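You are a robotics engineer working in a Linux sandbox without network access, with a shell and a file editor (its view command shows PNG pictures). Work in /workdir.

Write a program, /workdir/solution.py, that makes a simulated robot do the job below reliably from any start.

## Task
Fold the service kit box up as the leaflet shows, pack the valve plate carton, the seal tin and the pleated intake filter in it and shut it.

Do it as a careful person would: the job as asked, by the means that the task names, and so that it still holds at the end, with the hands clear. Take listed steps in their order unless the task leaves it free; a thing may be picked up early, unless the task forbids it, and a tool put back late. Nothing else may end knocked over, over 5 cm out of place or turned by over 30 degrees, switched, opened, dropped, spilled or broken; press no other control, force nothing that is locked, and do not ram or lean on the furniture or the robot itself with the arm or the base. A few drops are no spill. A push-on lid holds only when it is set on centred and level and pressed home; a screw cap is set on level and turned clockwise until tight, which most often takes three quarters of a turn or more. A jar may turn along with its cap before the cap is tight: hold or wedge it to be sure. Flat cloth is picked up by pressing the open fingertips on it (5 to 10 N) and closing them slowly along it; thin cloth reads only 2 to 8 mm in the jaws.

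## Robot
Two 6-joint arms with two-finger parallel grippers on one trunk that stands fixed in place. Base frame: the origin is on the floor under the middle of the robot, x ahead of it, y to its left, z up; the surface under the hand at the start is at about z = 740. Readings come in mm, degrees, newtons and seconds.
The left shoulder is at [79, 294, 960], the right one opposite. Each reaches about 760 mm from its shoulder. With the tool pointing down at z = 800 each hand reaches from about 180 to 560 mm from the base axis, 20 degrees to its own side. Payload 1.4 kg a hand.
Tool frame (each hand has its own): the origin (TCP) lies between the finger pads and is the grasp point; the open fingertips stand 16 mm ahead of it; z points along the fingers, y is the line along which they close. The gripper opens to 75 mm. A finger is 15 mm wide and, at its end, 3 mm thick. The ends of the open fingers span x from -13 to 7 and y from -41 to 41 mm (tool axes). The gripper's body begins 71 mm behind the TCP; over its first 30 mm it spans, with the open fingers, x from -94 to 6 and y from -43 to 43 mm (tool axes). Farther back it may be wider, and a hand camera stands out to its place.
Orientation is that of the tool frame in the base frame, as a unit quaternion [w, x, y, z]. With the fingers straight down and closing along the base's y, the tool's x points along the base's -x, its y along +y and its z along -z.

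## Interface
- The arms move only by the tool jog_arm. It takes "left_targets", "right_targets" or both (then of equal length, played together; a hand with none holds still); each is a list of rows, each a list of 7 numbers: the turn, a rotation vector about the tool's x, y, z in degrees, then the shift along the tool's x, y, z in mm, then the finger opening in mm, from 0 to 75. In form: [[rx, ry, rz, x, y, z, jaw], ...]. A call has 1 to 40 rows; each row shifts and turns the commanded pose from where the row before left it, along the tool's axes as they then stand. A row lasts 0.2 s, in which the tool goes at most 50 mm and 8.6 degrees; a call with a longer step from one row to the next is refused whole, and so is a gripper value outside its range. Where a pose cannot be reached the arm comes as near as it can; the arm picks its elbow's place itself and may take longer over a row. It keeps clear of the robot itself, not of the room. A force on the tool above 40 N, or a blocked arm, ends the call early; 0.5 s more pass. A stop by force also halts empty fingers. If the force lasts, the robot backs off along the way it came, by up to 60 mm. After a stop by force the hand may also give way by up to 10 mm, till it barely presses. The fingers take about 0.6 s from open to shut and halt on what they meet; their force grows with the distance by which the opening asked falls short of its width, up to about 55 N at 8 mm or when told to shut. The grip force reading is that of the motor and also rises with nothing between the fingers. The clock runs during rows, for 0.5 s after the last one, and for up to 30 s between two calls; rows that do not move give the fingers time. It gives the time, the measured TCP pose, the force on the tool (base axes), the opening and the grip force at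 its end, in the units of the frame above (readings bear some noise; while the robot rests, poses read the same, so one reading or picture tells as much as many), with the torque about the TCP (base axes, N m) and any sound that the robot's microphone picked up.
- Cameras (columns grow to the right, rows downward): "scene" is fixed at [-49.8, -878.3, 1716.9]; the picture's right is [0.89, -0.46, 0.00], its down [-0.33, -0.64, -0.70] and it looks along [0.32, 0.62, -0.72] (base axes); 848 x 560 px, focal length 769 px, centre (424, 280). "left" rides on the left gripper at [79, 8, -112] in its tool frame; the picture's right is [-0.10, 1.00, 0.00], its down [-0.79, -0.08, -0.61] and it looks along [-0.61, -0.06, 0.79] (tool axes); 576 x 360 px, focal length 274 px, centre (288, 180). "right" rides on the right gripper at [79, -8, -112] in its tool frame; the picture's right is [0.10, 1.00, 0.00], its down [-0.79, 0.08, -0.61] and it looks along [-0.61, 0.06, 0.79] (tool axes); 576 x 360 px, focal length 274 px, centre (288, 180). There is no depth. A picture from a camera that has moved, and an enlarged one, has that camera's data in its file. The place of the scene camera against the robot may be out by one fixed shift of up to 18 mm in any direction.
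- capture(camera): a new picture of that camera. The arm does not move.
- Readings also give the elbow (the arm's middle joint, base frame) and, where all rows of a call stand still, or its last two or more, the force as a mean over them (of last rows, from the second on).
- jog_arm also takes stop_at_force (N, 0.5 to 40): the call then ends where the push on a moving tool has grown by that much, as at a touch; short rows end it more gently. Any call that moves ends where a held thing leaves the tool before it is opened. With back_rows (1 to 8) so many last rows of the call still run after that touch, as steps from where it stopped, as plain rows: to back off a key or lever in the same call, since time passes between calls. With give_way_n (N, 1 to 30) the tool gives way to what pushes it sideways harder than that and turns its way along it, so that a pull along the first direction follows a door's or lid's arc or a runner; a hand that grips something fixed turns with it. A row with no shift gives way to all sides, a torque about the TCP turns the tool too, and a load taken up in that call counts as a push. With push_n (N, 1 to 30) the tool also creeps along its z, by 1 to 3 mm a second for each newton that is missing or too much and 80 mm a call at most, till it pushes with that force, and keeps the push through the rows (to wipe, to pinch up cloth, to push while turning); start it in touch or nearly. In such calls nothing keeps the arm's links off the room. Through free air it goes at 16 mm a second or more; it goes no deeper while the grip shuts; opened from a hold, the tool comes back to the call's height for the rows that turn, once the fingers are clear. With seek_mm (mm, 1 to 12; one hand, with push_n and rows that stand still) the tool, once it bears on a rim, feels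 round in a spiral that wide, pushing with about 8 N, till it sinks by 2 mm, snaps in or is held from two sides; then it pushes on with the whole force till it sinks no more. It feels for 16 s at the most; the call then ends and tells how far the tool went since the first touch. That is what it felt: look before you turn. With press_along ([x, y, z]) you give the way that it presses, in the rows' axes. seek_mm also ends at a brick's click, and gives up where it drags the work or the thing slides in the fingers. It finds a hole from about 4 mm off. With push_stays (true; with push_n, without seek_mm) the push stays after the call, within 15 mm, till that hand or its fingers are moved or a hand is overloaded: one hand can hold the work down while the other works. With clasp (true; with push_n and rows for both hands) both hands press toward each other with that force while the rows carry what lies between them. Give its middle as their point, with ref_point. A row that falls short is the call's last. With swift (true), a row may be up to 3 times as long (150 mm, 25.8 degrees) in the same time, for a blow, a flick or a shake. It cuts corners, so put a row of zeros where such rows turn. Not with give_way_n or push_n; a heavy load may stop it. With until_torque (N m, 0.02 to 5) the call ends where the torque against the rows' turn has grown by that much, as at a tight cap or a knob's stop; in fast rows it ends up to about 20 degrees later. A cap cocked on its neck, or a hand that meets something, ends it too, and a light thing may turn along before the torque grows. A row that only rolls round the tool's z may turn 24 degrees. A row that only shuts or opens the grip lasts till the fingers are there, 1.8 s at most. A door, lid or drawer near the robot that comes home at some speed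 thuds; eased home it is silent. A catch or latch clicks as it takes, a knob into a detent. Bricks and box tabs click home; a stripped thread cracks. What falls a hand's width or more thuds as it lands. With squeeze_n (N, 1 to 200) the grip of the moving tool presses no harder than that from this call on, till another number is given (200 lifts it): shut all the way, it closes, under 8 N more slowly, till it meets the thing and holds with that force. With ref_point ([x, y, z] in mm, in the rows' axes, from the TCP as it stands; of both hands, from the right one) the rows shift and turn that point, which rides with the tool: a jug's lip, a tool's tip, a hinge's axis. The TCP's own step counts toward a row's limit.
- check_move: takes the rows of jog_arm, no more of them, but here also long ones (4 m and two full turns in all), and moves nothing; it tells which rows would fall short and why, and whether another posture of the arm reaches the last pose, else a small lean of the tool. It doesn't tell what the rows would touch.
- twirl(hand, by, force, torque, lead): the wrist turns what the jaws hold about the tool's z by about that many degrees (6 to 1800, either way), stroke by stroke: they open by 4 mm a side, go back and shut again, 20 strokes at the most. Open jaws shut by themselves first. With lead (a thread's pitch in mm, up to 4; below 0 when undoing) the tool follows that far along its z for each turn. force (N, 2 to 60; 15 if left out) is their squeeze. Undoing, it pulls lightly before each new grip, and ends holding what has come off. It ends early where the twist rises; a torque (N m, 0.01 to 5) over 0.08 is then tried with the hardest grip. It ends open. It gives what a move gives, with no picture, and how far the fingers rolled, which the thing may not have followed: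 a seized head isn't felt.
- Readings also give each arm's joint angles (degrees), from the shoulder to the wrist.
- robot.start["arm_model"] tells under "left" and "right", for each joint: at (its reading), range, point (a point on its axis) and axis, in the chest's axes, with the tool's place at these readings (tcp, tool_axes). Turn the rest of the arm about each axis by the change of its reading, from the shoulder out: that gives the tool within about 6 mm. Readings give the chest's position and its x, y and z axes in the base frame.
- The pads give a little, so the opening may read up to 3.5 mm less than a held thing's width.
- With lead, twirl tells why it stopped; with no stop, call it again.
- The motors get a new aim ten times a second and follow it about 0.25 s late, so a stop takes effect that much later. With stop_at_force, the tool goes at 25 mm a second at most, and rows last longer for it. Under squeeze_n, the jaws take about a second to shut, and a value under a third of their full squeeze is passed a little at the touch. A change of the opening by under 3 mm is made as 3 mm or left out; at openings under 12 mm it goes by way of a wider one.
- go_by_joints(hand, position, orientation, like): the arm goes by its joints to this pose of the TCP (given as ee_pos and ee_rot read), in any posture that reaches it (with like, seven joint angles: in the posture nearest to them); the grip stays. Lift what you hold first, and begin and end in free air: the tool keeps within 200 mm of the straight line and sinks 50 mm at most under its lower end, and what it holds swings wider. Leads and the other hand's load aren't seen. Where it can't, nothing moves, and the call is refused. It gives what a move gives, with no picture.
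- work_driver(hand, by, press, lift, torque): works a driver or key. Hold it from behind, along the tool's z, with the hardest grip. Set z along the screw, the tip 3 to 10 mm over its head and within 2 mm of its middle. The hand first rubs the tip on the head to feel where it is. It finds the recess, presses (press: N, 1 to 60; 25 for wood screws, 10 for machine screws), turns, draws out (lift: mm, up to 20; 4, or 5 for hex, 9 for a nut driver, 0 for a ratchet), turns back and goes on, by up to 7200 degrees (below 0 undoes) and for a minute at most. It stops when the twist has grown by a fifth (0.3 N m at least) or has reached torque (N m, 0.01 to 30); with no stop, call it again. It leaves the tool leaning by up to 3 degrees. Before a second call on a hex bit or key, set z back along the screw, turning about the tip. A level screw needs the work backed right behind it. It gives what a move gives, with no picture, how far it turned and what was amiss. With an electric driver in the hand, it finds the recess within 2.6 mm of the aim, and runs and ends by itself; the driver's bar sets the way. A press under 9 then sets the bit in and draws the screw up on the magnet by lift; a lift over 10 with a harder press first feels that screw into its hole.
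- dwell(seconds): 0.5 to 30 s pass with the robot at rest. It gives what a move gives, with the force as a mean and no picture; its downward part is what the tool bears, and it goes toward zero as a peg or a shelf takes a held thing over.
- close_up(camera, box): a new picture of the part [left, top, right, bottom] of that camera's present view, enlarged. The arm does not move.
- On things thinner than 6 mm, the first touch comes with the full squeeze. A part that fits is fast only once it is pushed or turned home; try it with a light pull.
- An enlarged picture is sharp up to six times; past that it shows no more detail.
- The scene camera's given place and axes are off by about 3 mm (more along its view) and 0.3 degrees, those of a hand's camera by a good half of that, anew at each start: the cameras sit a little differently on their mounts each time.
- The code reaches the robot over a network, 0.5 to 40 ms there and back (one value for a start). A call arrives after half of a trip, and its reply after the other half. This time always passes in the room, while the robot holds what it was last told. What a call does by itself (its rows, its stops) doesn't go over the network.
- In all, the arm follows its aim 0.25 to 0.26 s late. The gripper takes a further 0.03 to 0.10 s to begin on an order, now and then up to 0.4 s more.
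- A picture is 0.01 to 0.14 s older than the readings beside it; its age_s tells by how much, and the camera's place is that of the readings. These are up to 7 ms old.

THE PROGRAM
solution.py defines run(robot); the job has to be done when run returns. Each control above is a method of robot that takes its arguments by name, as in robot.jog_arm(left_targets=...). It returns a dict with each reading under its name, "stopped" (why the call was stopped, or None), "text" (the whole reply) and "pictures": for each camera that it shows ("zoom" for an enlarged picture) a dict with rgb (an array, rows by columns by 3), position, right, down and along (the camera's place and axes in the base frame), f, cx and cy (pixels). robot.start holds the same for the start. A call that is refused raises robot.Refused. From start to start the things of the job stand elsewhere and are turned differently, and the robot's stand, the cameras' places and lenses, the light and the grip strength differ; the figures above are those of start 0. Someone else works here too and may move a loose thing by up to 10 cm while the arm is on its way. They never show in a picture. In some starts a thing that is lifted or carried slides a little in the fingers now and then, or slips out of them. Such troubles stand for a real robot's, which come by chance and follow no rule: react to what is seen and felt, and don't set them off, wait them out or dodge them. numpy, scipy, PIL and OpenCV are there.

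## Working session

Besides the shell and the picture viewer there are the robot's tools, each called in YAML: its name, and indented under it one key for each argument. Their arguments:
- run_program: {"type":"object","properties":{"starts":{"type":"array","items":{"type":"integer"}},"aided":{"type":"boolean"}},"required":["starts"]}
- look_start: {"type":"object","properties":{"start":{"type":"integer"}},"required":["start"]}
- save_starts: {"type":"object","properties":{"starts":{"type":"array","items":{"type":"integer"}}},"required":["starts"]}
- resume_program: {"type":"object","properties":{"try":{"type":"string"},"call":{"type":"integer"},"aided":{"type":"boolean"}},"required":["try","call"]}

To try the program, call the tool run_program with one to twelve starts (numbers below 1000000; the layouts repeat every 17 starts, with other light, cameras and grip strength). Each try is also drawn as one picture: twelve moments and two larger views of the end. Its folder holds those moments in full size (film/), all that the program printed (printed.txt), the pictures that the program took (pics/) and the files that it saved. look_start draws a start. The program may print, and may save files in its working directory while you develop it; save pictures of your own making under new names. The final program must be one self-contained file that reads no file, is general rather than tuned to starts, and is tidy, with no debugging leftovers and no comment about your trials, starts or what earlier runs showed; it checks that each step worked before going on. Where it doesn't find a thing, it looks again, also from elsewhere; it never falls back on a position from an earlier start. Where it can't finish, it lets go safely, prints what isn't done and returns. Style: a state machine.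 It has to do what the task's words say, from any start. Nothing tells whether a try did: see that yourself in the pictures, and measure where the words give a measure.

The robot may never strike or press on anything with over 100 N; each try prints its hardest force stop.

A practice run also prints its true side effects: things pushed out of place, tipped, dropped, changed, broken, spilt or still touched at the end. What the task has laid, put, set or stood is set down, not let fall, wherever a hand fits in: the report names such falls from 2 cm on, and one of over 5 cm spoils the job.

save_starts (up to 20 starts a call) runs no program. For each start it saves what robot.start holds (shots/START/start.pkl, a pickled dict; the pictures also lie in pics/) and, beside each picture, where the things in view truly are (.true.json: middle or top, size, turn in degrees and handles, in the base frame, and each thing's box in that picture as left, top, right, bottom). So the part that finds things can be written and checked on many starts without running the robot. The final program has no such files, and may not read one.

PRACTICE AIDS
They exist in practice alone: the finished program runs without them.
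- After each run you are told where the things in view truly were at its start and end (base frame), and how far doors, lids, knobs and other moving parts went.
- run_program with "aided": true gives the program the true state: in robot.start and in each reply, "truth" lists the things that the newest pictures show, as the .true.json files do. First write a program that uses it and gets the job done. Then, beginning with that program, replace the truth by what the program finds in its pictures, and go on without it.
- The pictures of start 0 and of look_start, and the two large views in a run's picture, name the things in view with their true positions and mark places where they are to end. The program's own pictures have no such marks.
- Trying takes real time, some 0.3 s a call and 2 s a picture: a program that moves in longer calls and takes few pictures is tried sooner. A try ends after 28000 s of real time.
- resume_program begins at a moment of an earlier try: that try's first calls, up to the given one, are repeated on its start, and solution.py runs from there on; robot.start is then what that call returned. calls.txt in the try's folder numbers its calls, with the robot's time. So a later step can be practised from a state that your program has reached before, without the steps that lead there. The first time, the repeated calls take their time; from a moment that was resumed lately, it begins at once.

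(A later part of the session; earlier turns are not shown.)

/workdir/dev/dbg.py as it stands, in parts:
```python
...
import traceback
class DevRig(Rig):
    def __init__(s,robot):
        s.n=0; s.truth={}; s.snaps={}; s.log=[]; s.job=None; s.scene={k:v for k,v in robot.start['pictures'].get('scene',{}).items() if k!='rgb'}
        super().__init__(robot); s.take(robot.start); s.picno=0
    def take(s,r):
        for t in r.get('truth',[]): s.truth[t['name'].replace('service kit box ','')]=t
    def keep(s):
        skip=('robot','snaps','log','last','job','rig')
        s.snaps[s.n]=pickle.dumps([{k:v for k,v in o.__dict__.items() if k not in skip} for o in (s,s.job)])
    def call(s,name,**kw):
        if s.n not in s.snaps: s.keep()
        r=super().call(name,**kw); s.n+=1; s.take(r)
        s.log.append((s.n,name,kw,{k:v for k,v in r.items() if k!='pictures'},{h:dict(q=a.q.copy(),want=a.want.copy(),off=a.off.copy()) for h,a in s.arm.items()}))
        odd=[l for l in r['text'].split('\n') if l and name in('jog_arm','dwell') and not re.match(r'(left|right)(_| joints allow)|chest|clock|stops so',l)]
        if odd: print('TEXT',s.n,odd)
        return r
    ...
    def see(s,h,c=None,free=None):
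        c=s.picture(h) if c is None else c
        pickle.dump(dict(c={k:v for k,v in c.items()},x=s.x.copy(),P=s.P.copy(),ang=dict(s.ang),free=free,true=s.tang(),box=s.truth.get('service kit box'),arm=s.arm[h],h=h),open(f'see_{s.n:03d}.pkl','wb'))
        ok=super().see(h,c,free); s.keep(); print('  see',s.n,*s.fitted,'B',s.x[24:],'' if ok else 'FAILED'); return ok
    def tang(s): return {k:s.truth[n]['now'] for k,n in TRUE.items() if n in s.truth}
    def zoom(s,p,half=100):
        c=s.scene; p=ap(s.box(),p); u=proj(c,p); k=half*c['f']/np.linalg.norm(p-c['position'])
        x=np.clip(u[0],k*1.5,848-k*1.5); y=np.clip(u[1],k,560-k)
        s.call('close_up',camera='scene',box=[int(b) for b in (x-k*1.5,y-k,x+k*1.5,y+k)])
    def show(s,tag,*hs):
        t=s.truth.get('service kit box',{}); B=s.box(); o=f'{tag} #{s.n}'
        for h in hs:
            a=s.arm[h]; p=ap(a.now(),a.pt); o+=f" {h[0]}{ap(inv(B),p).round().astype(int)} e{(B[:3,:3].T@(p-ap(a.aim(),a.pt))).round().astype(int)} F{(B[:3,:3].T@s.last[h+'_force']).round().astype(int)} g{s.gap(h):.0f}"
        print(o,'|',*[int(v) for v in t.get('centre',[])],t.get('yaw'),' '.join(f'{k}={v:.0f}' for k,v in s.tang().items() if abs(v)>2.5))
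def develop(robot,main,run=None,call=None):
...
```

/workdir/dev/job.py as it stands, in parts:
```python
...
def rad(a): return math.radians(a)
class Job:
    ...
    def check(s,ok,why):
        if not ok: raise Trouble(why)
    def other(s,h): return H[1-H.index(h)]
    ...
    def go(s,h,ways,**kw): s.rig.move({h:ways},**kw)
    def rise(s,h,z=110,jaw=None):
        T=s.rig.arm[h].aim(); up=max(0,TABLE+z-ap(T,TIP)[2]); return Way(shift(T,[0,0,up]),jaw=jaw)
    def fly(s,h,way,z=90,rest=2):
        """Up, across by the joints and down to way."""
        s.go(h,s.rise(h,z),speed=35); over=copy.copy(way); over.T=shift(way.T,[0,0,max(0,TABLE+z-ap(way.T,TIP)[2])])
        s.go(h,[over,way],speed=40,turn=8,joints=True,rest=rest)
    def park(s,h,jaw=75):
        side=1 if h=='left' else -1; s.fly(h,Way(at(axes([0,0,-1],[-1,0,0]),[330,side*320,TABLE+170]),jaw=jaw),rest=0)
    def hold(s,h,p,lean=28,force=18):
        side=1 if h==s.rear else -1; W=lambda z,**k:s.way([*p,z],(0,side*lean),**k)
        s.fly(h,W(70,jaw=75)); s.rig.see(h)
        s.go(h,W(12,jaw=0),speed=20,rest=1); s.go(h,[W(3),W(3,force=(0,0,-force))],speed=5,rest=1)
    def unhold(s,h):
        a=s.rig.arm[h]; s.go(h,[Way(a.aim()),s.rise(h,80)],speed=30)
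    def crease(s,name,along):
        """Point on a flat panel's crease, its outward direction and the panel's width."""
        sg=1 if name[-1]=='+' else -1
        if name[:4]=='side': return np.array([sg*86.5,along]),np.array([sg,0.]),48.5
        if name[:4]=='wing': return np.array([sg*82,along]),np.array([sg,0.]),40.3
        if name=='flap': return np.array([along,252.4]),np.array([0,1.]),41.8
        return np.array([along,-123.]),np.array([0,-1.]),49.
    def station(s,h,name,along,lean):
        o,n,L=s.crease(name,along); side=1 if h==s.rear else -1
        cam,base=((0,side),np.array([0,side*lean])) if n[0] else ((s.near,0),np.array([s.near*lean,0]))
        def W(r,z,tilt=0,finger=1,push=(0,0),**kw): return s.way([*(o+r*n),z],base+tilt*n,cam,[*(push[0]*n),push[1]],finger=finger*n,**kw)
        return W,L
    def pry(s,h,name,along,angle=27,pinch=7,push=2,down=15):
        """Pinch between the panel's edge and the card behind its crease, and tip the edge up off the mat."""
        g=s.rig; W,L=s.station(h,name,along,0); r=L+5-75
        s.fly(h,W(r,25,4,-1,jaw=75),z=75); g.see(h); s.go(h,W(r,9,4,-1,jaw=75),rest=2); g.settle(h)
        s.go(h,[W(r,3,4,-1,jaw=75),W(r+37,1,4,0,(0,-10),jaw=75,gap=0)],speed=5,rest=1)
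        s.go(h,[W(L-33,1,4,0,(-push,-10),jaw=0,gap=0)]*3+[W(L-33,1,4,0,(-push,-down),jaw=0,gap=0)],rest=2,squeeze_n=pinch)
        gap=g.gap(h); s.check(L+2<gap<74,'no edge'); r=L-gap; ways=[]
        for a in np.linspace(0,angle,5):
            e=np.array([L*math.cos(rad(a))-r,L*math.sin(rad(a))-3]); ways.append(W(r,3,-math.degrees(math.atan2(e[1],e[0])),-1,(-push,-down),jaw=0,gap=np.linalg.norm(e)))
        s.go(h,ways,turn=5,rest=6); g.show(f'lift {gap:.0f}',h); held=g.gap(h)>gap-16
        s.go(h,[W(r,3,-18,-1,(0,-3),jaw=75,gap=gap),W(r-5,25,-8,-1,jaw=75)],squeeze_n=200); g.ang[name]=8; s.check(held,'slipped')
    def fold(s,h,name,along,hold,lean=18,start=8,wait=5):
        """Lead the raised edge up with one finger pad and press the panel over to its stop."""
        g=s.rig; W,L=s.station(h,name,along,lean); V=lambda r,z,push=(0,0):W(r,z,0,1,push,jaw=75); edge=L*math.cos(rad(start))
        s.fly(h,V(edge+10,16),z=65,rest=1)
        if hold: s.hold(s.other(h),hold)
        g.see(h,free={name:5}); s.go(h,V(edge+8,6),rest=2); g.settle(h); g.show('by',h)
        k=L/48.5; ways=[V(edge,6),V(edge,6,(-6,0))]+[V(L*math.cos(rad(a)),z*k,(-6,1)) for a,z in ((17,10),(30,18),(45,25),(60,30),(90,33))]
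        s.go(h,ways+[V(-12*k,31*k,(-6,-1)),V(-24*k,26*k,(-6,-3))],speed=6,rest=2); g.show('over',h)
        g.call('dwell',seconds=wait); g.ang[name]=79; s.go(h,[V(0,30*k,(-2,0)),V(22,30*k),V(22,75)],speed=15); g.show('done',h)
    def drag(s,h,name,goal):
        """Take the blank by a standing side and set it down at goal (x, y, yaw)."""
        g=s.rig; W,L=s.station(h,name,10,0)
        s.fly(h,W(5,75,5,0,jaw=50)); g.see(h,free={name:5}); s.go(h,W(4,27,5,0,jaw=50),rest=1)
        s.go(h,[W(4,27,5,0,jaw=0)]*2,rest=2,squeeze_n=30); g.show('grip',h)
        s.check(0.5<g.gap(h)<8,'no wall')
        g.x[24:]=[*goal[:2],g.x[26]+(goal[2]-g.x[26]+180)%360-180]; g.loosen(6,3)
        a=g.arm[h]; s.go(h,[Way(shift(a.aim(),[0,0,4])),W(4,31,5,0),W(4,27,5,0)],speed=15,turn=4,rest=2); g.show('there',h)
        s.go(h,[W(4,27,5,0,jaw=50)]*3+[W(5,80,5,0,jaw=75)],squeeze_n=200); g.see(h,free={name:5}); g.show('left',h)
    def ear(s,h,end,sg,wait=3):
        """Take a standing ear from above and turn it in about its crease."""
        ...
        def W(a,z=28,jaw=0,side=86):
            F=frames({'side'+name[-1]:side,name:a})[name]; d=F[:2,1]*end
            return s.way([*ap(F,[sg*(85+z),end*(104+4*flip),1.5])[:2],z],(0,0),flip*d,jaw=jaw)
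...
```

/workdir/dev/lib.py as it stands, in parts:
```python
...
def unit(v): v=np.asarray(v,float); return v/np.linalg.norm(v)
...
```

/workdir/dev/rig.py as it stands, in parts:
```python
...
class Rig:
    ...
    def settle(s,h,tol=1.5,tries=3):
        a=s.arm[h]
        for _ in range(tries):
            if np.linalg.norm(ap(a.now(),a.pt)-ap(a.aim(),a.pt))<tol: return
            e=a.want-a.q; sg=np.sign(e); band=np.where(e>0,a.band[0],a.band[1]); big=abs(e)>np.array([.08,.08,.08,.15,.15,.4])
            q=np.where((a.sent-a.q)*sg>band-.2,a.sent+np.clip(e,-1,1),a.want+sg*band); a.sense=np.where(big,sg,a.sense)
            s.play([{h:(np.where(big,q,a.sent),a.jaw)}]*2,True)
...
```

```bash
cd /workdir; python - <<'EOF'
p='/workdir/dev/job.py'; s=open(p).read()
a=s.index("    def pry("); b=s.index("    def fold(")
s=s[:a]+'''    def pry(s,h,name,along,angle=27,pinch=9,push=3,down=19):
        """Pinch between the panel's edge and the card behind its crease, and tip the edge up off the mat."""
        g=s.rig; W,L=s.station(h,name,along,0); r=L+7-75
        s.fly(h,W(r,25,2,-1,jaw=75),z=75); g.see(h); s.go(h,W(r,9,2,-1,jaw=75),rest=2); g.settle(h)
        P=lambda gap,share,**k:W(r+share*gap,3-3*share,math.degrees(3/gap),-1,gap=gap*(1-2*share),**k)
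        s.go(h,[P(75,.2,jaw=75),P(75,.2,push=(0,-down),jaw=75)],speed=5,rest=1); g.show('down',h)
        s.go(h,[P(68,.2,push=(-push,-down),jaw=0)]*2,rest=4,squeeze_n=pinch); g.show('pinch',h); print('grip',g.last[h+'_finger_force'])
        s.go(h,P(68,.45,push=(-push,-down-3),jaw=0),rest=1); g.show('seat',h); print('grip',g.last[h+'_finger_force'])
        gap=g.gap(h); s.check(L+2<gap<73,'no edge'); r=L-gap; ways=[]
        for a in np.linspace(0,angle,5):
            e=np.array([L*math.cos(rad(a))-r,L*math.sin(rad(a))-3]); ways.append(W(r,3,-math.degrees(math.atan2(e[1],e[0])),-1,(-push,-down),jaw=0,gap=np.linalg.norm(e)))
        s.go(h,ways,turn=5,rest=6); g.show(f'lift {gap:.0f}',h); held=g.gap(h)>gap-16
        s.go(h,[W(r,3,-14,-1,(0,-3),jaw=75,gap=gap),W(r-5,25,-8,-1,jaw=75)],squeeze_n=200); g.ang[name]=8; s.check(held,'slipped')
'''+s[b:]
open(p,'w').write(s)
EOF
cat > solution.py <<'EOF'
import sys; sys.path.insert(0,'/workdir/dev')
from dbg import *
def run(robot): develop(robot,main,'033',74)
def main(j,g):
    for h,n,al in (('right','side+',40),('right','wing+',200),('right','wing-',200),('right','flap',0),('left','inner',0)):
        if h=='left': j.park('right')
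        try: j.pry(h,n,al)
        except Trouble as e: print('TROUBLE',n,e); j.go(h,j.rise(h,40,75))
    g.show('end')
EOF
python dev/dry.py | grep -v grip
```

```text
dry time 79 calls 124
```

resume_program:
  try: "033_start6"
  call: 74
  aided: true

```text
start 6: the program ran to its end; ended at 183 s after 57 calls; force stops 1, the hardest at 44 N; side effects: none; picture: runs/037_start6/film.png
truly, at the start (base frame, mm): service kit box middle [384.0, -87.0, 741.0], turned 168.0 degrees; valve plate carton middle [414.0, -471.0, 749.0], turned 103.0 degrees; service kit box inside top [383.0, -89.0, 743.0], turned 168.0 degrees; seal tin middle [338.0, 272.0, 750.0], turned 96.0 degrees; pleated intake filter middle [457.0, 211.0, 751.0], turned 125.0 degrees; service kit box lid middle [345.0, -270.0, 741.0], turned to 0.0 degrees (shut 90.0, open 0.0); service kit box back wall middle [364.0, -181.0, 741.0], turned to -0.0 degrees (shut 90.0, open 0.0); service kit box right front ear middle [295.0, 31.0, 741.0], turned to -0.0 degrees (shut 90.0, open 0.0); service kit box right lid wing middle [247.0, -252.0, 741.0], turned to 0.0 degrees (shut 90.0, open 0.0); service kit box right back ear middle [256.0, -158.0, 741.0], turned to 0.0 degrees (shut 90.0, open 0.0); service kit box inner wall middle [414.0, 60.0, 741.0], turned to 0.0 degrees (shut 90.0, open 0.0); service kit box wall top middle [409.0, 33.0, 741.0], turned to -0.0 degrees (shut 90.0, open 0.0); service kit box lid flap middle [328.0, -354.0, 741.0], turned to 0.0 degrees (shut 90.0, open 0.0); service kit box left lid wing middle [443.0, -293.0, 741.0], turned to 0.0 degrees (shut 90.0, open 0.0); service kit box front wall middle [403.0, 7.0, 741.0], turned to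 -0.0 degrees (shut 90.0, open 0.0); service kit box left back ear middle [472.0, -203.0, 741.0], turned to 0.0 degrees (shut 90.0, open 0.0)
truly, at the end (base frame, mm): service kit box middle [362.0, -42.0, 742.0], turned -180.0 degrees; valve plate carton middle [414.0, -471.0, 749.0], turned 103.0 degrees; service kit box inside top [362.0, -44.0, 743.0], turned -180.0 degrees; seal tin middle [338.0, 272.0, 750.0], turned 96.0 degrees; pleated intake filter middle [457.0, 211.0, 751.0], turned 125.0 degrees; service kit box inner wall middle [362.0, 108.0, 742.0], turned to -0.6 degrees (shut 90.0, open 0.0); service kit box wall top middle [362.0, 81.0, 742.0], turned to 0.9 degrees (shut 90.0, open 0.0); service kit box front wall middle [362.0, 54.0, 742.0], turned to -0.0 degrees (shut 90.0, open 0.0); service kit box left front ear middle [453.0, 56.0, 765.0], turned to -1.2 degrees (shut 90.0, open 0.0); service kit box right front ear middle [251.0, 55.0, 742.0], turned to 0.2 degrees (shut 90.0, open 0.0); service kit box left side middle [453.0, -42.0, 765.0], turned to 79.5 degrees (shut 90.0, open 0.0); service kit box lid flap middle [363.0, -314.0, 742.0], turned to 0.6 degrees (shut 90.0, open 0.0); service kit box right side middle [251.0, -42.0, 742.0], turned to 0.2 degrees (shut 90.0, open 0.0); service kit box lid middle [362.0, -228.0, 741.0], turned to 0.0 degrees (shut 90.0, open 0.0); service kit box right lid wing middle [262.0, -232.0, 742.0], turned to 0.3 degrees (shut 90.0, open 0.0); service kit box left lid wing middle [462.0, -231.0, 743.0], turned to 3.8 degrees (shut 90.0, open 0.0)
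truly, parts that move: service kit box lid turns from 90 (shut) to 0 (open) degrees: 0 at the start, 0 to 0.2 on the way, 0 at the end; service kit box back wall turns from 90 (shut) to 0 (open) degrees: -0 at the start, -0.3 to 0.1 on the way, -0 at the end; service kit box right front ear turns from 90 (shut) to 0 (open) degrees: -0 at the start, -0 to 0.2 on the way, 0.2 at the end; service kit box right lid wing turns from 90 (shut) to 0 (open) degrees: 0 at the start, 0 to 0.3 on the way, 0.3 at the end; service kit box right back ear turns from 90 (shut) to 0 (open) degrees: 0 at the start, 0 to 0.2 on the way, 0.2 at the end; service kit box inner wall turns from 90 (shut) to 0 (open) degrees: 0 at the start, -0.6 to 0 on the way, -0.6 at the end; service kit box wall top turns from 90 (shut) to 0 (open) degrees: -0 at the start, -0 to 0.9 on the way, 0.9 at the end; service kit box lid flap turns from 90 (shut) to 0 (open) degrees: 0 at the start, 0 to 0.6 on the way, 0.6 at the end
  see 77 right 87 0.21 [-0.2 -0.2  0.2 -1.4  1.3  0.6] {} B [358.7 -37.9 180.1] 
TEXT 82 ["right hand out of reach, approached as far as the arm can: row 5 (row 5: the arm would meet the robot's body; short by 6.0 mm and 1.0 degrees)"]
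TROUBLE side+ right hand out of reach, approached as far as the arm can: row 5 (row 5: the arm would meet the robot's body; short by 6.0 mm and 1.0 degrees)
  see 86 right 50 0.22 [ 0.2 -0.1  0.7  2.7 -1.6  0.3] {} B [358.9 -38.2 180. ] 
TEXT 91 ['stopped in row 4 (right hand): the force on the tool passed its limit at 44 N (the readings are from after the stop); the commanded pose is now the measured one']
TROUBLE wing+ stopped in row 4 (right hand): the force on the tool passed its limit at 44 N (the readings are from after the stop); the commanded pose is now the measured one
  see 95 right 93 0.16 [ 0.3  0.3  0.2  1.6 -4.8 -1.9] {} B [358.8 -39.5 179.7] 
down #100 r[-68 199   2] e[ 1 -1  0] F[ 8  1 21] g74 | 361 -42 742 -180.0 side-=80
pinch #101 r[-69 198   2] e[-1 -2  0] F[-2 -1 17] g66 | 362 -42 742 -180.0 side-=80
grip 12.3
seat #102 r[-85 198   1] e[ 0 -2  0] F[-2  0 19] g66 | 362 -42 742 -180.0 side-=80
grip 12.4
lift 66 #103 r[-43 197   0] e[13 -3 -3] F[-1  0 17] g38 | 362 -42 742 -180.0 side-=80 wing-=4
TROUBLE wing- slipped
  see 108 right 57 0.21 [-0.1 -0.3 -0.3 -2.5  0.3  1.1] {} B [358.7 -40.1 179.7] 
down #111 r[ -1 243   1] e[-1  2 -1] F[ 2 -2 22] g75 | 362 -42 742 -180.0 side-=80 wing-=4
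pinch #112 r[ -1 241   1] e[-1  2 -1] F[ 2  3 22] g73 | 362 -42 742 -180.0 side-=80 wing-=4
grip 6.0
seat #113 r[ -1 258   0] e[-1  1 -1] F[-1  5 24] g73 | 362 -42 742 -180.0 side-=80 wing-=4
grip 6.0
lift 73 #114 r[ -2 207  -1] e[ -2 -15  -4] F[ 3  1 17] g28 | 362 -42 742 -180.0 side-=80 wing-=4
TROUBLE flap slipped
  see 121 left 84 0.16 [ 0.1  0.2  0.  -0.7 -0.2  2.6] {} B [359.2 -40.4 179.6] 
down #126 l[   0 -120   -2] e[ 0 -1 -4] F[ 0  1 20] g75 | 362 -42 742 -180.0 side-=80 wing-=4
pinch #127 l[   1 -117   -1] e[ 1  0 -3] F[ 1 -4 17] g63 | 362 -41 741 -180.0 side-=80 wing-=4
grip 15.1
seat #128 l[   1 -135   -2] e[ 1  0 -4] F[ 3 -5 20] g61 | 362 -41 741 -180.0 side-=80 wing-=4
grip 12.0
lift 61 #129 l[  1 -94  -4] e[ 1 16 -7] F[ 4 -4 16] g23 | 362 -42 742 -180.0 side-=80 wing-=4
TROUBLE inner slipped
end #131 | 362 -42 742 -180.0 side-=80 wing-=4
```

```bash
cd /workdir
grep -l check_move runs/*/solution.py; f=$(grep -l check_move runs/*/solution.py | tail -1); cat $f | head -40; head -c 1500 $(dirname $f)/printed.txt; grep -h "would" runs/*/printed.txt | head -5 | cut -c1-600
```

```text
runs/003_start14/solution.py
runs/018_start6/solution.py
runs/019_start6/solution.py
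import sys; sys.path.insert(0,'/workdir/dev')
from core import *
def run(robot):
    g=Rig(robot)
    def rows(h,Ts,jaw):
        c=g.arm[h].cmd; o=[]
        for T in Ts:
            D=inv(c)@T; c=T; o.append([*map(float,tov(D[:3,:3])),*map(float,D[:3,3]),jaw])
        return o
    def tool(p,tilt,az,xaz):
        t,a,b=np.radians([tilt,az,xaz])
        R0=axes([0,0,-1],[np.cos(b),np.sin(b),0]); R=rv(tilt*np.array([np.sin(a),-np.cos(a),0]))@R0
        return at(R,p)
    g.go(left=Way(tool([330,330,850],0,0,180),jaw=0),v=45,w=8)
    out=[]
    for tr,xr in [(0,180),(20,180),(35,180),(0,135),(20,135),(0,-135),(0,-90),(20,-90),(20,110)]:
        try: g.go(right=Way(tool([380,-40,800],tr,90,xr),jaw=0),v=45,w=8,hold=1)
        except RuntimeError: continue
        o=f'R tilt {tr} x {xr}:'
        for tl,xl in [(0,180),(20,180),(35,180),(0,-135),(20,-135),(0,135),(0,90),(20,90),(20,-110)]:
            ds=np.r_[np.arange(330,-1,-10)]
            L=[tool([380,-40+d,800],tl,-90,xl) for d in ds]
            r=robot.check_move(left_targets=rows('left',L,0.))
            m=re.findall(r'row (\d+): the arm (would meet the other|[a-z\' ]+)',r['text'])
            o+=f" L{tl}/{xl}:{ds[int(m[0][0])-1] if m else '-'}{'' if not m or 'other' in m[0][1] else '!'}"
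        print(o)
R tilt 0 x 180: L0/180:140 L20/180:80 L35/180:40 L0/-135:110 L20/-135:50 L0/135:170 L0/90:170 L20/90:100 L20/-110:30
R tilt 20 x 180: L0/180:70 L20/180:10 L35/180:- L0/-135:40 L20/-135:- L0/135:100 L0/90:90 L20/90:20 L20/-110:-
R tilt 35 x 180: L0/180:20 L20/180:- L35/180:- L0/-135:- L20/-135:- L0/135:50 L0/90:50 L20/90:- L20/-110:-
R tilt 0 x 135: L0/180:110 L20/180:50 L35/180:0 L0/-135:80 L20/-135:20 L0/135:150 L0/90:140 L20/90:70 L20/-110:0
R tilt 20 x 135: L0/180:50 L20/180:- L35/180:- L0/-135:10 L20/-135:- L0/135:70 L0/90:70 L20/90:0 L20/-110:-
R tilt 0 x -135: L0/180:160 L20/180:100 L35/180:60 L0/-135:140 L20/-135:70 L0/135:200 L0/90:210 L20/90:150 L20/-110:70
R tilt 0 x -90: L0/180:160 L20/180:90 L35/180:50 L0/-135:130 L20/-135:70 L0/135:190 L0/90:220 L20/90:160 L20/-110:80
R tilt 20 x -90: L0/180:90 L20/180:30 L35/180:- L0/-135:70 L20/-135:10 L0/135:130 L0/90:160 L20/90:100 L20/-110:20
R tilt 20 x 110: L0/180:30 L20/180:- L35/180:- L0/-135:10 L20/-135:- L0/135:70 L0/90:90 L20/90:30 L20/-110:-
SHORT [('left', '13', " (row 13: the arm would meet the robot's body; short by 11.0 mm and 4.0 degrees)")]
TEXT ['left hand out of reach, approached as far as the arm can: row 2 (row 2: the arm would meet the other arm; short by 4.0 mm and 0.0 degrees)']
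TEXT ['left hand out of reach, approached as far as the arm can: row 1 (row 1: the arm would meet the other arm; short by 25.0 mm and 2.0 degrees)']
TEXT ['left hand out of reach, approached as far as the arm can: row 1 (row 1: the arm would meet the other arm; short by 26.0 mm and 2.0 degrees)']
TEXT ['left hand out of reach, approached as far as the arm can: row 1 (row 1: the arm would meet the other arm; short by 25.0 mm and 2.0 degrees)']
```

```bash
cd /workdir; python - <<'EOF'
p='/workdir/dev/job.py'; s=open(p).read()
a=s.index("    def fold("); b=s.index("    def drag(")
s=s[:a]+'''    def fold(s,h,name,along,hold,lean=10,wait=5,push=10):
        """Push one finger pad against a flat panel's edge, lead the edge up and press the panel over to its stop."""
        g=s.rig; W,L=s.station(h,name,along,lean); V=lambda r,z,push=(0,0),tilt=7:W(r,z,tilt,1,push,jaw=75)
        s.fly(h,V(L+8,25),z=65,rest=1)
        if hold: s.hold(s.other(h),hold)
        g.see(h); s.go(h,V(L+6,8),rest=2); g.settle(h); g.show('by',h)
        s.go(h,[V(L+6,2),V(L+6,2,(0,-7))],speed=3,rest=1); g.show('down',h)
        s.go(h,V(L+1,2,(-push-3,-6)),rest=2); g.show('push',h)
        for f in (-3,0): s.go(h,V(L,2,(-push,f)),rest=1); g.show('ease',h)
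        for a in (4,8,15,25,35,45,60,75,90):
            c,n=math.cos(rad(a)),math.sin(rad(a)); f=push*(1-a/150); t=1.5+a/50
            s.go(h,V(L*c,1+L*n*(1-a/300),(-f*c-t*n,t*c-f*n*.3)),speed=6); g.show(a,h)
        k=L/48.5; s.go(h,[V(-12*k,31*k,(-6,-1),3),V(-24*k,26*k,(-6,-3),0)],speed=6,rest=2); g.show('over',h)
        g.call('dwell',seconds=wait); g.ang[name]=79; s.go(h,[V(0,30*k,(-2,0)),V(22,30*k),V(22,75)],speed=15); g.show('done',h)
'''+s[b:]
s=s.replace("def hold(s,h,p,lean=28,force=18)","def hold(s,h,p,lean=28,force=22)")
open(p,'w').write(s)
p='/workdir/dev/dbg.py'; s=open(p).read()
s=s.replace("    def show(s,tag,*hs):","""    def margin(s,h):
        o=''; a=s.arm[h]; d=ap(s.arm[H[1-H.index(h)]].cmd,[-43,0,-150])-ap(a.cmd,[-43,0,-150])
        for tag,v in (('arm',unit(d*[1,1,0])),('body',np.array([-1.,0,0]))):
            if tag=='body' and a.cmd[0,3]>380 or tag=='arm' and np.linalg.norm(d)>300: continue
            t=s.call('check_move',**{h+'_targets':[[0,0,0,*map(float,a.cmd[:3,:3].T@v*5),float(a.jaw)]]*8})['text']; m=re.search(r'row (\\d+): the arm would',t)
            if m: o+=f' !{tag}{5*int(m[1])-5}'
        return o
    def show(s,tag,*hs):""")
s=s.replace("g{s.gap(h):.0f}\"\n","g{s.gap(h):.0f}\"+(s.margin(h) if MARGIN[0] else '')\n").replace("class DevRig","MARGIN=[False]\nclass DevRig")
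open(p,'w').write(s)
EOF
cat > solution.py <<'EOF'
import sys; sys.path.insert(0,'/workdir/dev')
from dbg import *
def run(robot): develop(robot,main,'029',61)
def main(j,g):
    g.ang['side-']=80; j.unhold('left'); j.park('left'); j.drag('right','side-',(385,-40,180)); MARGIN[0]=True
    j.fold('right','side+',45,(0,-35))
    j.ear('right',1,-1); j.ear('right',1,1); g.zoom([0,0,20],140)
EOF
python dev/dry.py
```

```text
   !! 69 {'right stretched': array([ 36.,  77.,  30.,  78.,  87., -61.])}
TROUBLE the right hand cannot reach [478. -50. 836.]
dry time 13 calls 69
```

resume_program:
  try: "029_start6"
  call: 61
  aided: true

```text
start 6: the program ran to its end; ended at 105 s after 9 calls; force stops 0; side effects: kit box left side is still touched; picture: runs/038_start6/film.png
truly, at the start (base frame, mm): service kit box middle [384.0, -87.0, 741.0], turned 168.0 degrees; valve plate carton middle [414.0, -471.0, 749.0], turned 103.0 degrees; service kit box inside top [383.0, -89.0, 743.0], turned 168.0 degrees; seal tin middle [338.0, 272.0, 750.0], turned 96.0 degrees; pleated intake filter middle [457.0, 211.0, 751.0], turned 125.0 degrees; service kit box lid middle [345.0, -270.0, 741.0], turned to 0.0 degrees (shut 90.0, open 0.0); service kit box back wall middle [364.0, -181.0, 741.0], turned to -0.0 degrees (shut 90.0, open 0.0); service kit box right front ear middle [295.0, 31.0, 741.0], turned to -0.0 degrees (shut 90.0, open 0.0); service kit box right lid wing middle [247.0, -252.0, 741.0], turned to 0.0 degrees (shut 90.0, open 0.0); service kit box right back ear middle [256.0, -158.0, 741.0], turned to 0.0 degrees (shut 90.0, open 0.0); service kit box inner wall middle [414.0, 60.0, 741.0], turned to 0.0 degrees (shut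 90.0, open 0.0); service kit box wall top middle [409.0, 33.0, 741.0], turned to -0.0 degrees (shut 90.0, open 0.0); service kit box lid flap middle [328.0, -354.0, 741.0], turned to 0.0 degrees (shut 90.0, open 0.0); service kit box left lid wing middle [443.0, -293.0, 741.0], turned to 0.0 degrees (shut 90.0, open 0.0); service kit box front wall middle [403.0, 7.0, 741.0], turned to -0.0 degrees (shut 90.0, open 0.0); service kit box left back ear middle [472.0, -203.0, 741.0], turned to 0.0 degrees (shut 90.0, open 0.0)
truly, at the end (base frame, mm): service kit box middle [386.0, -37.0, 742.0], turned 180.0 degrees; valve plate carton middle [414.0, -471.0, 749.0], turned 103.0 degrees; service kit box inside top [386.0, -39.0, 743.0], turned 180.0 degrees; pleated intake filter middle [457.0, 211.0, 751.0], turned 125.0 degrees; service kit box left side middle [474.0, -38.0, 766.0], turned to 84.8 degrees (shut 90.0, open 0.0); service kit box left back ear middle [475.0, -133.0, 765.0], turned to -1.2 degrees (shut 90.0, open 0.0); service kit box left front ear middle [475.0, 60.0, 765.0], turned to -1.2 degrees (shut 90.0, open 0.0); service kit box back wall middle [385.0, -133.0, 742.0], turned to -0.0 degrees (shut 90.0, open 0.0); service kit box front wall middle [386.0, 58.0, 742.0], turned to 0.1 degrees (shut 90.0, open 0.0); service kit box wall top middle [386.0, 86.0, 742.0], turned to -0.0 degrees (shut 90.0, open 0.0); service kit box inner wall middle [386.0, 113.0, 742.0], turned to -0.0 degrees (shut 90.0, open 0.0); service kit box left lid wing middle [485.0, -227.0, 742.0], turned to 0.0 degrees (shut 90.0, open 0.0); service kit box lid middle [385.0, -224.0, 741.0], turned to 0.0 degrees (shut 90.0, open 0.0); service kit box right side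 middle [275.0, -37.0, 742.0], turned to 0.2 degrees (shut 90.0, open 0.0); service kit box right back ear middle [275.0, -132.0, 742.0], turned to 0.7 degrees (shut 90.0, open 0.0); service kit box right front ear middle [276.0, 60.0, 742.0], turned to 0.1 degrees (shut 90.0, open 0.0)
truly, parts that move: service kit box lid turns from 90 (shut) to 0 (open) degrees: 0 at the start, 0 to 0 on the way, 0 at the end; service kit box back wall turns from 90 (shut) to 0 (open) degrees: -0 at the start, -0 to -0 on the way, -0 at the end; service kit box right front ear turns from 90 (shut) to 0 (open) degrees: -0 at the start, -0 to 0.1 on the way, 0.1 at the end; service kit box right lid wing turns from 90 (shut) to 0 (open) degrees: 0 at the start, 0 to 0 on the way, 0 at the end; service kit box right back ear turns from 90 (shut) to 0 (open) degrees: 0 at the start, 0 to 0.7 on the way, 0.7 at the end; service kit box inner wall turns from 90 (shut) to 0 (open) degrees: 0 at the start, 0 to 0 on the way, -0 at the end; service kit box wall top turns from 90 (shut) to 0 (open) degrees: -0 at the start, -0 to -0 on the way, -0 at the end; service kit box lid flap turns from 90 (shut) to 0 (open) degrees: 0 at the start, 0 to 0 on the way, 0 at the end
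  see 67 right 82 0.2 [ 0.2  0.3  0.3  2.1 -0.  -0.2] {'side-': 81} B [382.5 -84.5 168.2] 
grip #69 r[-90  11  24] e[ 1  1 -3] F[0 1 3] g2 | 382 -85 741 168.0 side-=84
there #70 r[-91   9  25] e[ 0 -1 -2] F[10  7  2] g2 | 386 -37 742 180.0 side-=85
TROUBLE the right hand cannot reach [478. -50. 818.]
end #70 l[  53 -361  172] e[-2 -1  2] F[-5  0  0] g75 r[-91   9  25] e[ 0 -1 -2] F[10  7  2] g2 | 386 -37 742 180.0 side-=85
```

```bash
cd /workdir; sed -i "s/W,L=s.station(h,name,10,0)/W,L=s.station(h,name,35,15)/" dev/job.py
cat > solution.py <<'EOF'
import sys; sys.path.insert(0,'/workdir/dev')
from dbg import *
def run(robot): develop(robot,main,'029',61)
def main(j,g):
    g.ang['side-']=80; j.unhold('left'); j.park('left'); j.drag('right','side-',(375,-40,180)); MARGIN[0]=True
    j.fold('right','side+',45,(0,-35))
    j.ear('right',1,-1); j.ear('right',1,1); g.zoom([0,0,20],140)
EOF
python dev/dry.py
```

```text
dry time 88 calls 119
```

resume_program:
  try: "029_start6"
  call: 61
  aided: true

```text
start 6: the program ran to its end; ended at 149 s after 79 calls; force stops 0; side effects: kit box is still touched; kit box left back ear is still touched; picture: runs/039_start6/film.png
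truly, at the start (base frame, mm): service kit box middle [384.0, -87.0, 741.0], turned 168.0 degrees; valve plate carton middle [414.0, -471.0, 749.0], turned 103.0 degrees; service kit box inside top [383.0, -89.0, 743.0], turned 168.0 degrees; seal tin middle [338.0, 272.0, 750.0], turned 96.0 degrees; pleated intake filter middle [457.0, 211.0, 751.0], turned 125.0 degrees; service kit box lid middle [345.0, -270.0, 741.0], turned to 0.0 degrees (shut 90.0, open 0.0); service kit box back wall middle [364.0, -181.0, 741.0], turned to -0.0 degrees (shut 90.0, open 0.0); service kit box right front ear middle [295.0, 31.0, 741.0], turned to -0.0 degrees (shut 90.0, open 0.0); service kit box right lid wing middle [247.0, -252.0, 741.0], turned to 0.0 degrees (shut 90.0, open 0.0); service kit box right back ear middle [256.0, -158.0, 741.0], turned to 0.0 degrees (shut 90.0, open 0.0); service kit box inner wall middle [414.0, 60.0, 741.0], turned to 0.0 degrees (shut 90.0, open 0.0); service kit box wall top middle [409.0, 33.0, 741.0], turned to -0.0 degrees (shut 90.0, open 0.0); service kit box lid flap middle [328.0, -354.0, 741.0], turned to 0.0 degrees (shut 90.0, open 0.0); service kit box left lid wing middle [443.0, -293.0, 741.0], turned to 0.0 degrees (shut 90.0, open 0.0); service kit box front wall middle [403.0, 7.0, 741.0], turned to -0.0 degrees (shut 90.0, open 0.0); service kit box left back ear middle [472.0, -203.0, 741.0], turned to 0.0 degrees (shut 90.0, open 0.0)
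truly, at the end (base frame, mm): service kit box middle [375.0, -42.0, 741.0], turned 180.0 degrees; valve plate carton middle [414.0, -471.0, 749.0], turned 103.0 degrees; service kit box inside top [375.0, -43.0, 743.0], turned 180.0 degrees; pleated intake filter middle [457.0, 211.0, 751.0], turned 125.0 degrees; service kit box left back ear middle [463.0, -137.0, 766.0], turned to 4.9 degrees (shut 90.0, open 0.0); service kit box front wall middle [375.0, 54.0, 742.0], turned to 0.2 degrees (shut 90.0, open 0.0); service kit box wall top middle [376.0, 82.0, 742.0], turned to 0.0 degrees (shut 90.0, open 0.0); service kit box left lid wing middle [475.0, -231.0, 742.0], turned to 0.1 degrees (shut 90.0, open 0.0); service kit box back wall middle [375.0, -137.0, 741.0], turned to 0.0 degrees (shut 90.0, open 0.0); service kit box left side middle [465.0, -42.0, 765.0], turned to 81.5 degrees (shut 90.0, open 0.0); service kit box inner wall middle [376.0, 109.0, 742.0], turned to 0.0 degrees (shut 90.0, open 0.0); service kit box left front ear middle [466.0, 56.0, 765.0], turned to -1.2 degrees (shut 90.0, open 0.0); service kit box right side middle [265.0, -41.0, 741.0], turned to 0.0 degrees (shut 90.0, open 0.0); service kit box right front ear middle [265.0, 56.0, 742.0], turned to 0.2 degrees (shut 90.0, open 0.0); service kit box lid middle [375.0, -228.0, 741.0], turned to -0.0 degrees (shut 90.0, open 0.0); service kit box right back ear middle [265.0, -137.0, 742.0], turned to 0.4 degrees (shut 90.0, open 0.0)
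truly, parts that move: service kit box lid turns from 90 (shut) to 0 (open) degrees: 0 at the start, 0 to 0.3 on the way, -0 at the end; service kit box back wall turns from 90 (shut) to 0 (open) degrees: -0 at the start, -0.2 to -0 on the way, 0 at the end; service kit box right front ear turns from 90 (shut) to 0 (open) degrees: -0 at the start, -0 to 0.2 on the way, 0.2 at the end; service kit box right lid wing turns from 90 (shut) to 0 (open) degrees: 0 at the start, 0 to 0.2 on the way, 0.2 at the end; service kit box right back ear turns from 90 (shut) to 0 (open) degrees: 0 at the start, 0 to 0.4 on the way, 0.4 at the end; service kit box inner wall turns from 90 (shut) to 0 (open) degrees: 0 at the start, 0 to 0 on the way, 0 at the end; service kit box wall top turns from 90 (shut) to 0 (open) degrees: -0 at the start, -0 to -0 on the way, 0 at the end; service kit box lid flap turns from 90 (shut) to 0 (open) degrees: 0 at the start, 0 to 0 on the way, 0 at the end
  see 67 right 71 0.14 [ 0.  -0.   0.1  0.3 -0.  -0.3] {'side-': 81} B [382.5 -84.7 168.2] 
grip #69 r[-89  35  20] e[ 2  0 -7] F[0 0 2] g2 | 381 -85 741 169.0 side-=84
there #70 r[-89  35  26] e[ 2  0 -1] F[3 2 2] g2 | 375 -42 745 180.0 side-=83
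  see 72 right 79 0.24 [0.  0.3 0.1 3.7 3.5 1.8] {'side-': 79} B [372.4 -37.2 180.3] 
left #72 r[-99  35  78] e[-4 -3  0] F[ 0  1 -3] g75 | 375 -42 742 180.0 side-=80
  see 77 left 118 0.09 [-0.1 -0.5  0.3 -3.8 -0.7  4.2] {} B [372.9 -41.6 180.1] 
  see 80 right 72 0.16 [-0.1 -0.1  0.3 -1.1  2.3  2.8] {} B [373.3 -39.9 179.8] 
by #83 r[141  45   7] e[ 0  0 -1] F[ 1 -1  3] g75 !body20 | 375 -42 741 180.0 side-=80
down #86 r[143  47   2] e[2 2 0] F[ 1  0 12] g75 !body15 | 375 -42 741 180.0 side-=80
push #89 r[127  50   3] e[-9  5  1] F[15  6  9] g75 | 375 -42 741 180.0 side-=80
ease #92 r[127  49   2] e[-8  4  0] F[12  4  7] g75 | 375 -42 741 180.0 side-=80
ease #95 r[127  49   2] e[-8  4  1] F[13  5  2] g75 | 375 -42 741 180.0 side-=80
4 #98 r[126  49   4] e[-8  4 -1] F[ 9  1 -6] g75 !arm35 | 375 -42 741 180.0 side-=80
8 #101 r[126  49   6] e[-8  4 -2] F[ 9  1 -7] g75 !arm35 | 375 -42 741 180.0 side+=3 side-=80
15 #104 r[126  49  11] e[-7  4 -2] F[ 8  1 -6] g75 !arm35 | 375 -42 741 180.0 side+=9 side-=80
25 #107 r[109  42  21] e[-21  -3   1] F[ 3  0 -6] g75 !arm35 | 375 -42 741 180.0 side-=80
35 #110 r[74 24 38] e[-52 -21  12] F[ 1 -1 -4] g75 !arm35 | 375 -42 741 180.0 side-=80
45 #113 r[73 28 41] e[-48 -17  11] F[ 1 -1 -4] g75 !arm35 | 375 -42 741 180.0 side-=80
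60 #116 r[72 32 41] e[-39 -13   7] F[4 3 1] g75 | 375 -42 741 180.0 side-=80
75 #119 r[69 37 39] e[-30  -8   3] F[6 4 2] g75 | 375 -42 741 180.0 side-=80
90 #122 r[64 38 36] e[-23  -7   1] F[5 4 1] g75 | 375 -42 741 180.0 side-=80
over #125 r[18 35 26] e[-45 -10   0] F[7 3 1] g75 !arm20 | 375 -42 741 180.0 side-=80
done #128 r[106  43  76] e[-2 -2  1] F[-1  1 -4] g75 | 375 -42 741 180.0 side-=80
  see 133 right 69 0.37 [ 0.2  0.4 -0.   0.6 -3.5 -0.8] {'side-': 80} B [373.1 -40.8 179.7] 
by #134 r[-90 109  28] e[-2  1  0] F[-1  0  3] g36 | 375 -42 741 180.0 side-=80
grip #136 r[-88 110  24] e[-3  2 -4] F[-4 -1 -2] g10 | 375 -42 741 180.0 side-=81 bear-=5
TROUBLE no ear
end #137 l[  4 -38  -3] e[ 4 -3 -6] F[ 0 -1 24] g0 r[-88 110  24] e[-3  2 -4] F[-4 -1 -2] g10 | 375 -42 741 180.0 side-=81 bear-=5
```

```bash
cd /workdir; cat > solution.py <<'EOF'
import sys; sys.path.insert(0,'/workdir/dev')
from dbg import *
def run(robot): develop(robot,main,'039',72)
def lift(j,g,h,name,along,push,tilt,hold=None):
    W,L=j.station(h,name,along,0); V=lambda r,z,push=(0,0):W(r,z,tilt,1,push,jaw=75); a_=g.arm[h]; o_,n_,_=j.crease(name,along)
    j.fly(h,V(L+8,25),z=65,rest=1)
    if hold: j.hold(j.other(h),hold,lean=34)
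    g.see(h); j.go(h,V(L+6,7),rest=2); g.settle(h)
    j.go(h,[V(L+6,1),V(L+6,1,(0,-6))],speed=3,rest=1)
    j.go(h,V(L,1,(-push-2,-5)),rest=1); j.go(h,V(L,1,(-push,0)),rest=1); o=f'{name} push {push} tilt {tilt}:'
    for a in (0,5,10,15,20,25,30,35):
        c,n=math.cos(rad(a)),math.sin(rad(a)); f=push; t=1+a/40
        j.go(h,V(L*c,1+L*n,(-f*c-t*n,t*c-f*n)),speed=6); p=ap(inv(g.box()),ap(a_.now(),a_.pt)); r=(p[:2]-o_)@n_; an=g.tang()[name]
        o+=f' | {an:.0f} r{r-L*math.cos(rad(an)):.0f} s{p[2]-L*math.sin(rad(an)):.1f} F{-(g.box()[:3,:3].T@g.last[h+"_force"])[:2]@n_:.0f}'
        if r<L*c-14: break
    print(o); j.go(h,[V(L+8,1+L*n),V(L+8,60)]); return a==35
def main(j,g):
    hold=(0,-45)
    for push,tilt in ((6,5),(9,5)):
        if lift(j,g,'right','side+',50,push,tilt,hold): break
        hold=None
    j.unhold('left'); hold=(0,135)
    for n,al in (('wing+',222),('wing-',222),('flap',0)):
        for push,tilt in ((6,5),(9,5)):
            ok=lift(j,g,'right',n,al,push,tilt,hold); hold=None
            if ok: break
EOF
sed -i 's/def see(s,h,c=None,free=None):\n        c=s.picture/&/' dev/dbg.py; sed -i "s/s.keep(); print('  see',s.n,\*s.fitted,'B',s.x\[24:\],'' if ok else 'FAILED'); return ok/s.keep()\n        if not ok or VERB[0]: print('  see',s.n,*s.fitted,'B',s.x[24:],'' if ok else 'FAILED')\n        return ok/; s/^MARGIN=\[False\]/MARGIN=[False]; VERB=[False]/" dev/dbg.py;  python dev/dry.py | cut -c1-150
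```

```text
side+ push 6 tilt 5: | 0 r-40 s5.4 F0
side+ push 9 tilt 5: | 0 r-61 s11.5 F0
wing+ push 6 tilt 5: | 0 r-58 s10.3 F0
wing+ push 9 tilt 5: | 0 r-85 s18.8 F0
wing- push 6 tilt 5: | 0 r-53 s-5.0 F0
wing- push 9 tilt 5: | 0 r-81 s-5.8 F0
flap push 6 tilt 5: | 0 r-30 s1.4 F0
flap push 9 tilt 5: | 0 r-45 s1.8 F0
dry time 99 calls 152
```

resume_program:
  try: "039_start6"
  call: 72
  aided: true

```text
start 6: the program ran to its end; ended at 220 s after 112 calls; force stops 0; side effects: kit box lid is still touched; picture: runs/040_start6/film.png
truly, at the start (base frame, mm): service kit box middle [384.0, -87.0, 741.0], turned 168.0 degrees; valve plate carton middle [414.0, -471.0, 749.0], turned 103.0 degrees; service kit box inside top [383.0, -89.0, 743.0], turned 168.0 degrees; seal tin middle [338.0, 272.0, 750.0], turned 96.0 degrees; pleated intake filter middle [457.0, 211.0, 751.0], turned 125.0 degrees; service kit box lid middle [345.0, -270.0, 741.0], turned to 0.0 degrees (shut 90.0, open 0.0); service kit box back wall middle [364.0, -181.0, 741.0], turned to -0.0 degrees (shut 90.0, open 0.0); service kit box right front ear middle [295.0, 31.0, 741.0], turned to -0.0 degrees (shut 90.0, open 0.0); service kit box right lid wing middle [247.0, -252.0, 741.0], turned to 0.0 degrees (shut 90.0, open 0.0); service kit box right back ear middle [256.0, -158.0, 741.0], turned to 0.0 degrees (shut 90.0, open 0.0); service kit box inner wall middle [414.0, 60.0, 741.0], turned to 0.0 degrees (shut 90.0, open 0.0); service kit box wall top middle [409.0, 33.0, 741.0], turned to -0.0 degrees (shut 90.0, open 0.0); service kit box lid flap middle [328.0, -354.0, 741.0], turned to 0.0 degrees (shut 90.0, open 0.0); service kit box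 left lid wing middle [443.0, -293.0, 741.0], turned to 0.0 degrees (shut 90.0, open 0.0); service kit box front wall middle [403.0, 7.0, 741.0], turned to -0.0 degrees (shut 90.0, open 0.0); service kit box left back ear middle [472.0, -203.0, 741.0], turned to 0.0 degrees (shut 90.0, open 0.0)
truly, at the end (base frame, mm): service kit box middle [376.0, -42.0, 741.0], turned -180.0 degrees; valve plate carton middle [414.0, -471.0, 749.0], turned 103.0 degrees; service kit box inside top [376.0, -43.0, 743.0], turned -180.0 degrees; pleated intake filter middle [457.0, 211.0, 751.0], turned 125.0 degrees; service kit box back wall middle [377.0, -137.0, 741.0], turned to -0.1 degrees (shut 90.0, open 0.0); service kit box lid middle [377.0, -228.0, 741.0], turned to 0.1 degrees (shut 90.0, open 0.0); service kit box lid flap middle [378.0, -314.0, 742.0], turned to 0.1 degrees (shut 90.0, open 0.0); service kit box left back ear middle [468.0, -136.0, 765.0], turned to -1.1 degrees (shut 90.0, open 0.0); service kit box right back ear middle [266.0, -137.0, 742.0], turned to 0.3 degrees (shut 90.0, open 0.0); service kit box left lid wing middle [477.0, -230.0, 742.0], turned to 0.3 degrees (shut 90.0, open 0.0); service kit box right lid wing middle [277.0, -231.0, 742.0], turned to 0.4 degrees (shut 90.0, open 0.0); service kit box left side middle [467.0, -41.0, 765.0], turned to 79.4 degrees (shut 90.0, open 0.0); service kit box right side middle [265.0, -42.0, 742.0], turned to 0.0 degrees (shut 90.0, open 0.0); service kit box front wall middle [376.0, 54.0, 742.0], turned to 0.1 degrees (shut 90.0, open 0.0); service kit box left front ear middle [467.0, 56.0, 765.0], turned to -1.1 degrees (shut 90.0, open 0.0); service kit box wall top middle [375.0, 82.0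, 742.0], turned to 0.0 degrees (shut 90.0, open 0.0)
truly, parts that move: service kit box lid turns from 90 (shut) to 0 (open) degrees: 0 at the start, 0 to 3.2 on the way, 0.1 at the end; service kit box back wall turns from 90 (shut) to 0 (open) degrees: -0 at the start, -0.2 to -0 on the way, -0.1 at the end; service kit box right front ear turns from 90 (shut) to 0 (open) degrees: -0 at the start, -0 to 0.1 on the way, 0.1 at the end; service kit box right lid wing turns from 90 (shut) to 0 (open) degrees: 0 at the start, 0 to 11.4 on the way, 0.4 at the end; service kit box right back ear turns from 90 (shut) to 0 (open) degrees: 0 at the start, 0 to 0.4 on the way, 0.3 at the end; service kit box inner wall turns from 90 (shut) to 0 (open) degrees: 0 at the start, 0 to 0 on the way, 0 at the end; service kit box wall top turns from 90 (shut) to 0 (open) degrees: -0 at the start, -0 to -0 on the way, 0 at the end; service kit box lid flap turns from 90 (shut) to 0 (open) degrees: 0 at the start, 0 to 8.7 on the way, 0.1 at the end
side+ push 6 tilt 5: | 0 r-6 s2.0 F-9 | 3 r-6 s2.5 F-7 | 6 r-7 s2.8 F-7 | 9 r-6 s2.6 F-7 | 0 r-18 s15.5 F-2
side+ push 9 tilt 5: | 0 r-7 s2.5 F-12 | 0 r-7 s3.2 F-9 | 3 r-7 s3.2 F-8 | 6 r-8 s3.1 F-10 | 9 r-8 s3.2 F-10 | 12 r-8 s3.1 F-9 | 14 r-8 s3.5 F-9 | 0 r-58 s34.0 F1
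wing+ push 6 tilt 5: | 0 r-5 s1.2 F-11 | 2 r-6 s1.8 F-6 | 6 r-6 s1.7 F-6 | 9 r-6 s2.9 F-7 | 0 r-59 s22.9 F0
wing+ push 9 tilt 5: | 0 r-6 s1.4 F-12 | 1 r-7 s1.7 F-9 | 4 r-7 s1.7 F-9 | 9 r-7 s1.8 F-9 | 11 r-6 s2.0 F-9 | 0 r-24 s15.7 F-4
wing- push 6 tilt 5: | 0 r-2 s3.1 F-9 | 0 r-2 s3.3 F-9 | 0 r-2 s3.3 F-10 | 4 r-2 s3.3 F-13 | 5 r-3 s3.4 F-12 | 9 r-2 s3.4 F-13 | 11 r-2 s3.2 F-13 | 0 r-40 s11.2 F-4
flap push 6 tilt 5: | -0 r-1 s1.4 F-5 | 1 r-2 s2.1 F-8 | 4 r-2 s2.2 F-7 | 6 r-2 s3.4 F-8 | 7 r-2 s4.6 F-8 | 8 r-2 s6.8 F-8 | 8 r-2 s9.4 F-10 | 9 r-2 s11.2 F-9
```

```bash
cd /workdir; python - <<'EOF'
s=open('solution.py').read()
s=s.replace("j.go(h,V(L,1,(-push,0)),rest=1);","j.go(h,[V(L,1,(-4,-deep))]*2+[V(L,1,(-push,-deep))],rest=1); z0=ap(inv(g.box()),ap(a_.now(),a_.pt))[2]; j.go(h,V(L,1,(-push,0)),rest=1);")
s=s.replace("def lift(j,g,h,name,along,push,tilt,hold=None)","def lift(j,g,h,name,along,push,tilt,deep,hold=None)").replace("tilt {tilt}:'","tilt {tilt} z0 {z0:.1f}:'")
s=s[:s.index("def main")]+'''def main(j,g):
    hold=(0,-45)
    for push,tilt,deep in ((9,5,24),(16,5,24),(16,5,6)):
        if lift(j,g,'right','side+',50,push,tilt,deep,hold): break
        hold=None
    j.unhold('left'); hold=(0,150)
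    for n,al in (('wing+',222),):
        for push,tilt,deep in ((14,4,6),(14,4,24)):
            ok=lift(j,g,'right',n,al,push,tilt,deep,hold); hold=None
            if ok: break
'''
open('solution.py','w').write(s)
EOF
python dev/dry.py | cut -c1-150
```

```text
side+ push 9 tilt 5 z0 -21.8: | 0 r-60 s10.0 F0
side+ push 16 tilt 5 z0 -5.3: | 0 r-106 s27.9 F0
side+ push 16 tilt 5 z0 18.7: | 0 r-106 s28.0 F0
wing+ push 14 tilt 4 z0 30.8: | 0 r-130 s36.6 F0
wing+ push 14 tilt 4 z0 16.7: | 0 r-130 s36.7 F0
dry time 86 calls 133
```

```bash
cd /workdir; sed -i 's/((9,5,24),(16,5,24),(16,5,6))/((8,5,24),(13,5,24))/; s/((14,4,6),(14,4,24))/((11,4,24),)/' solution.py
```

```text
(no output)
```

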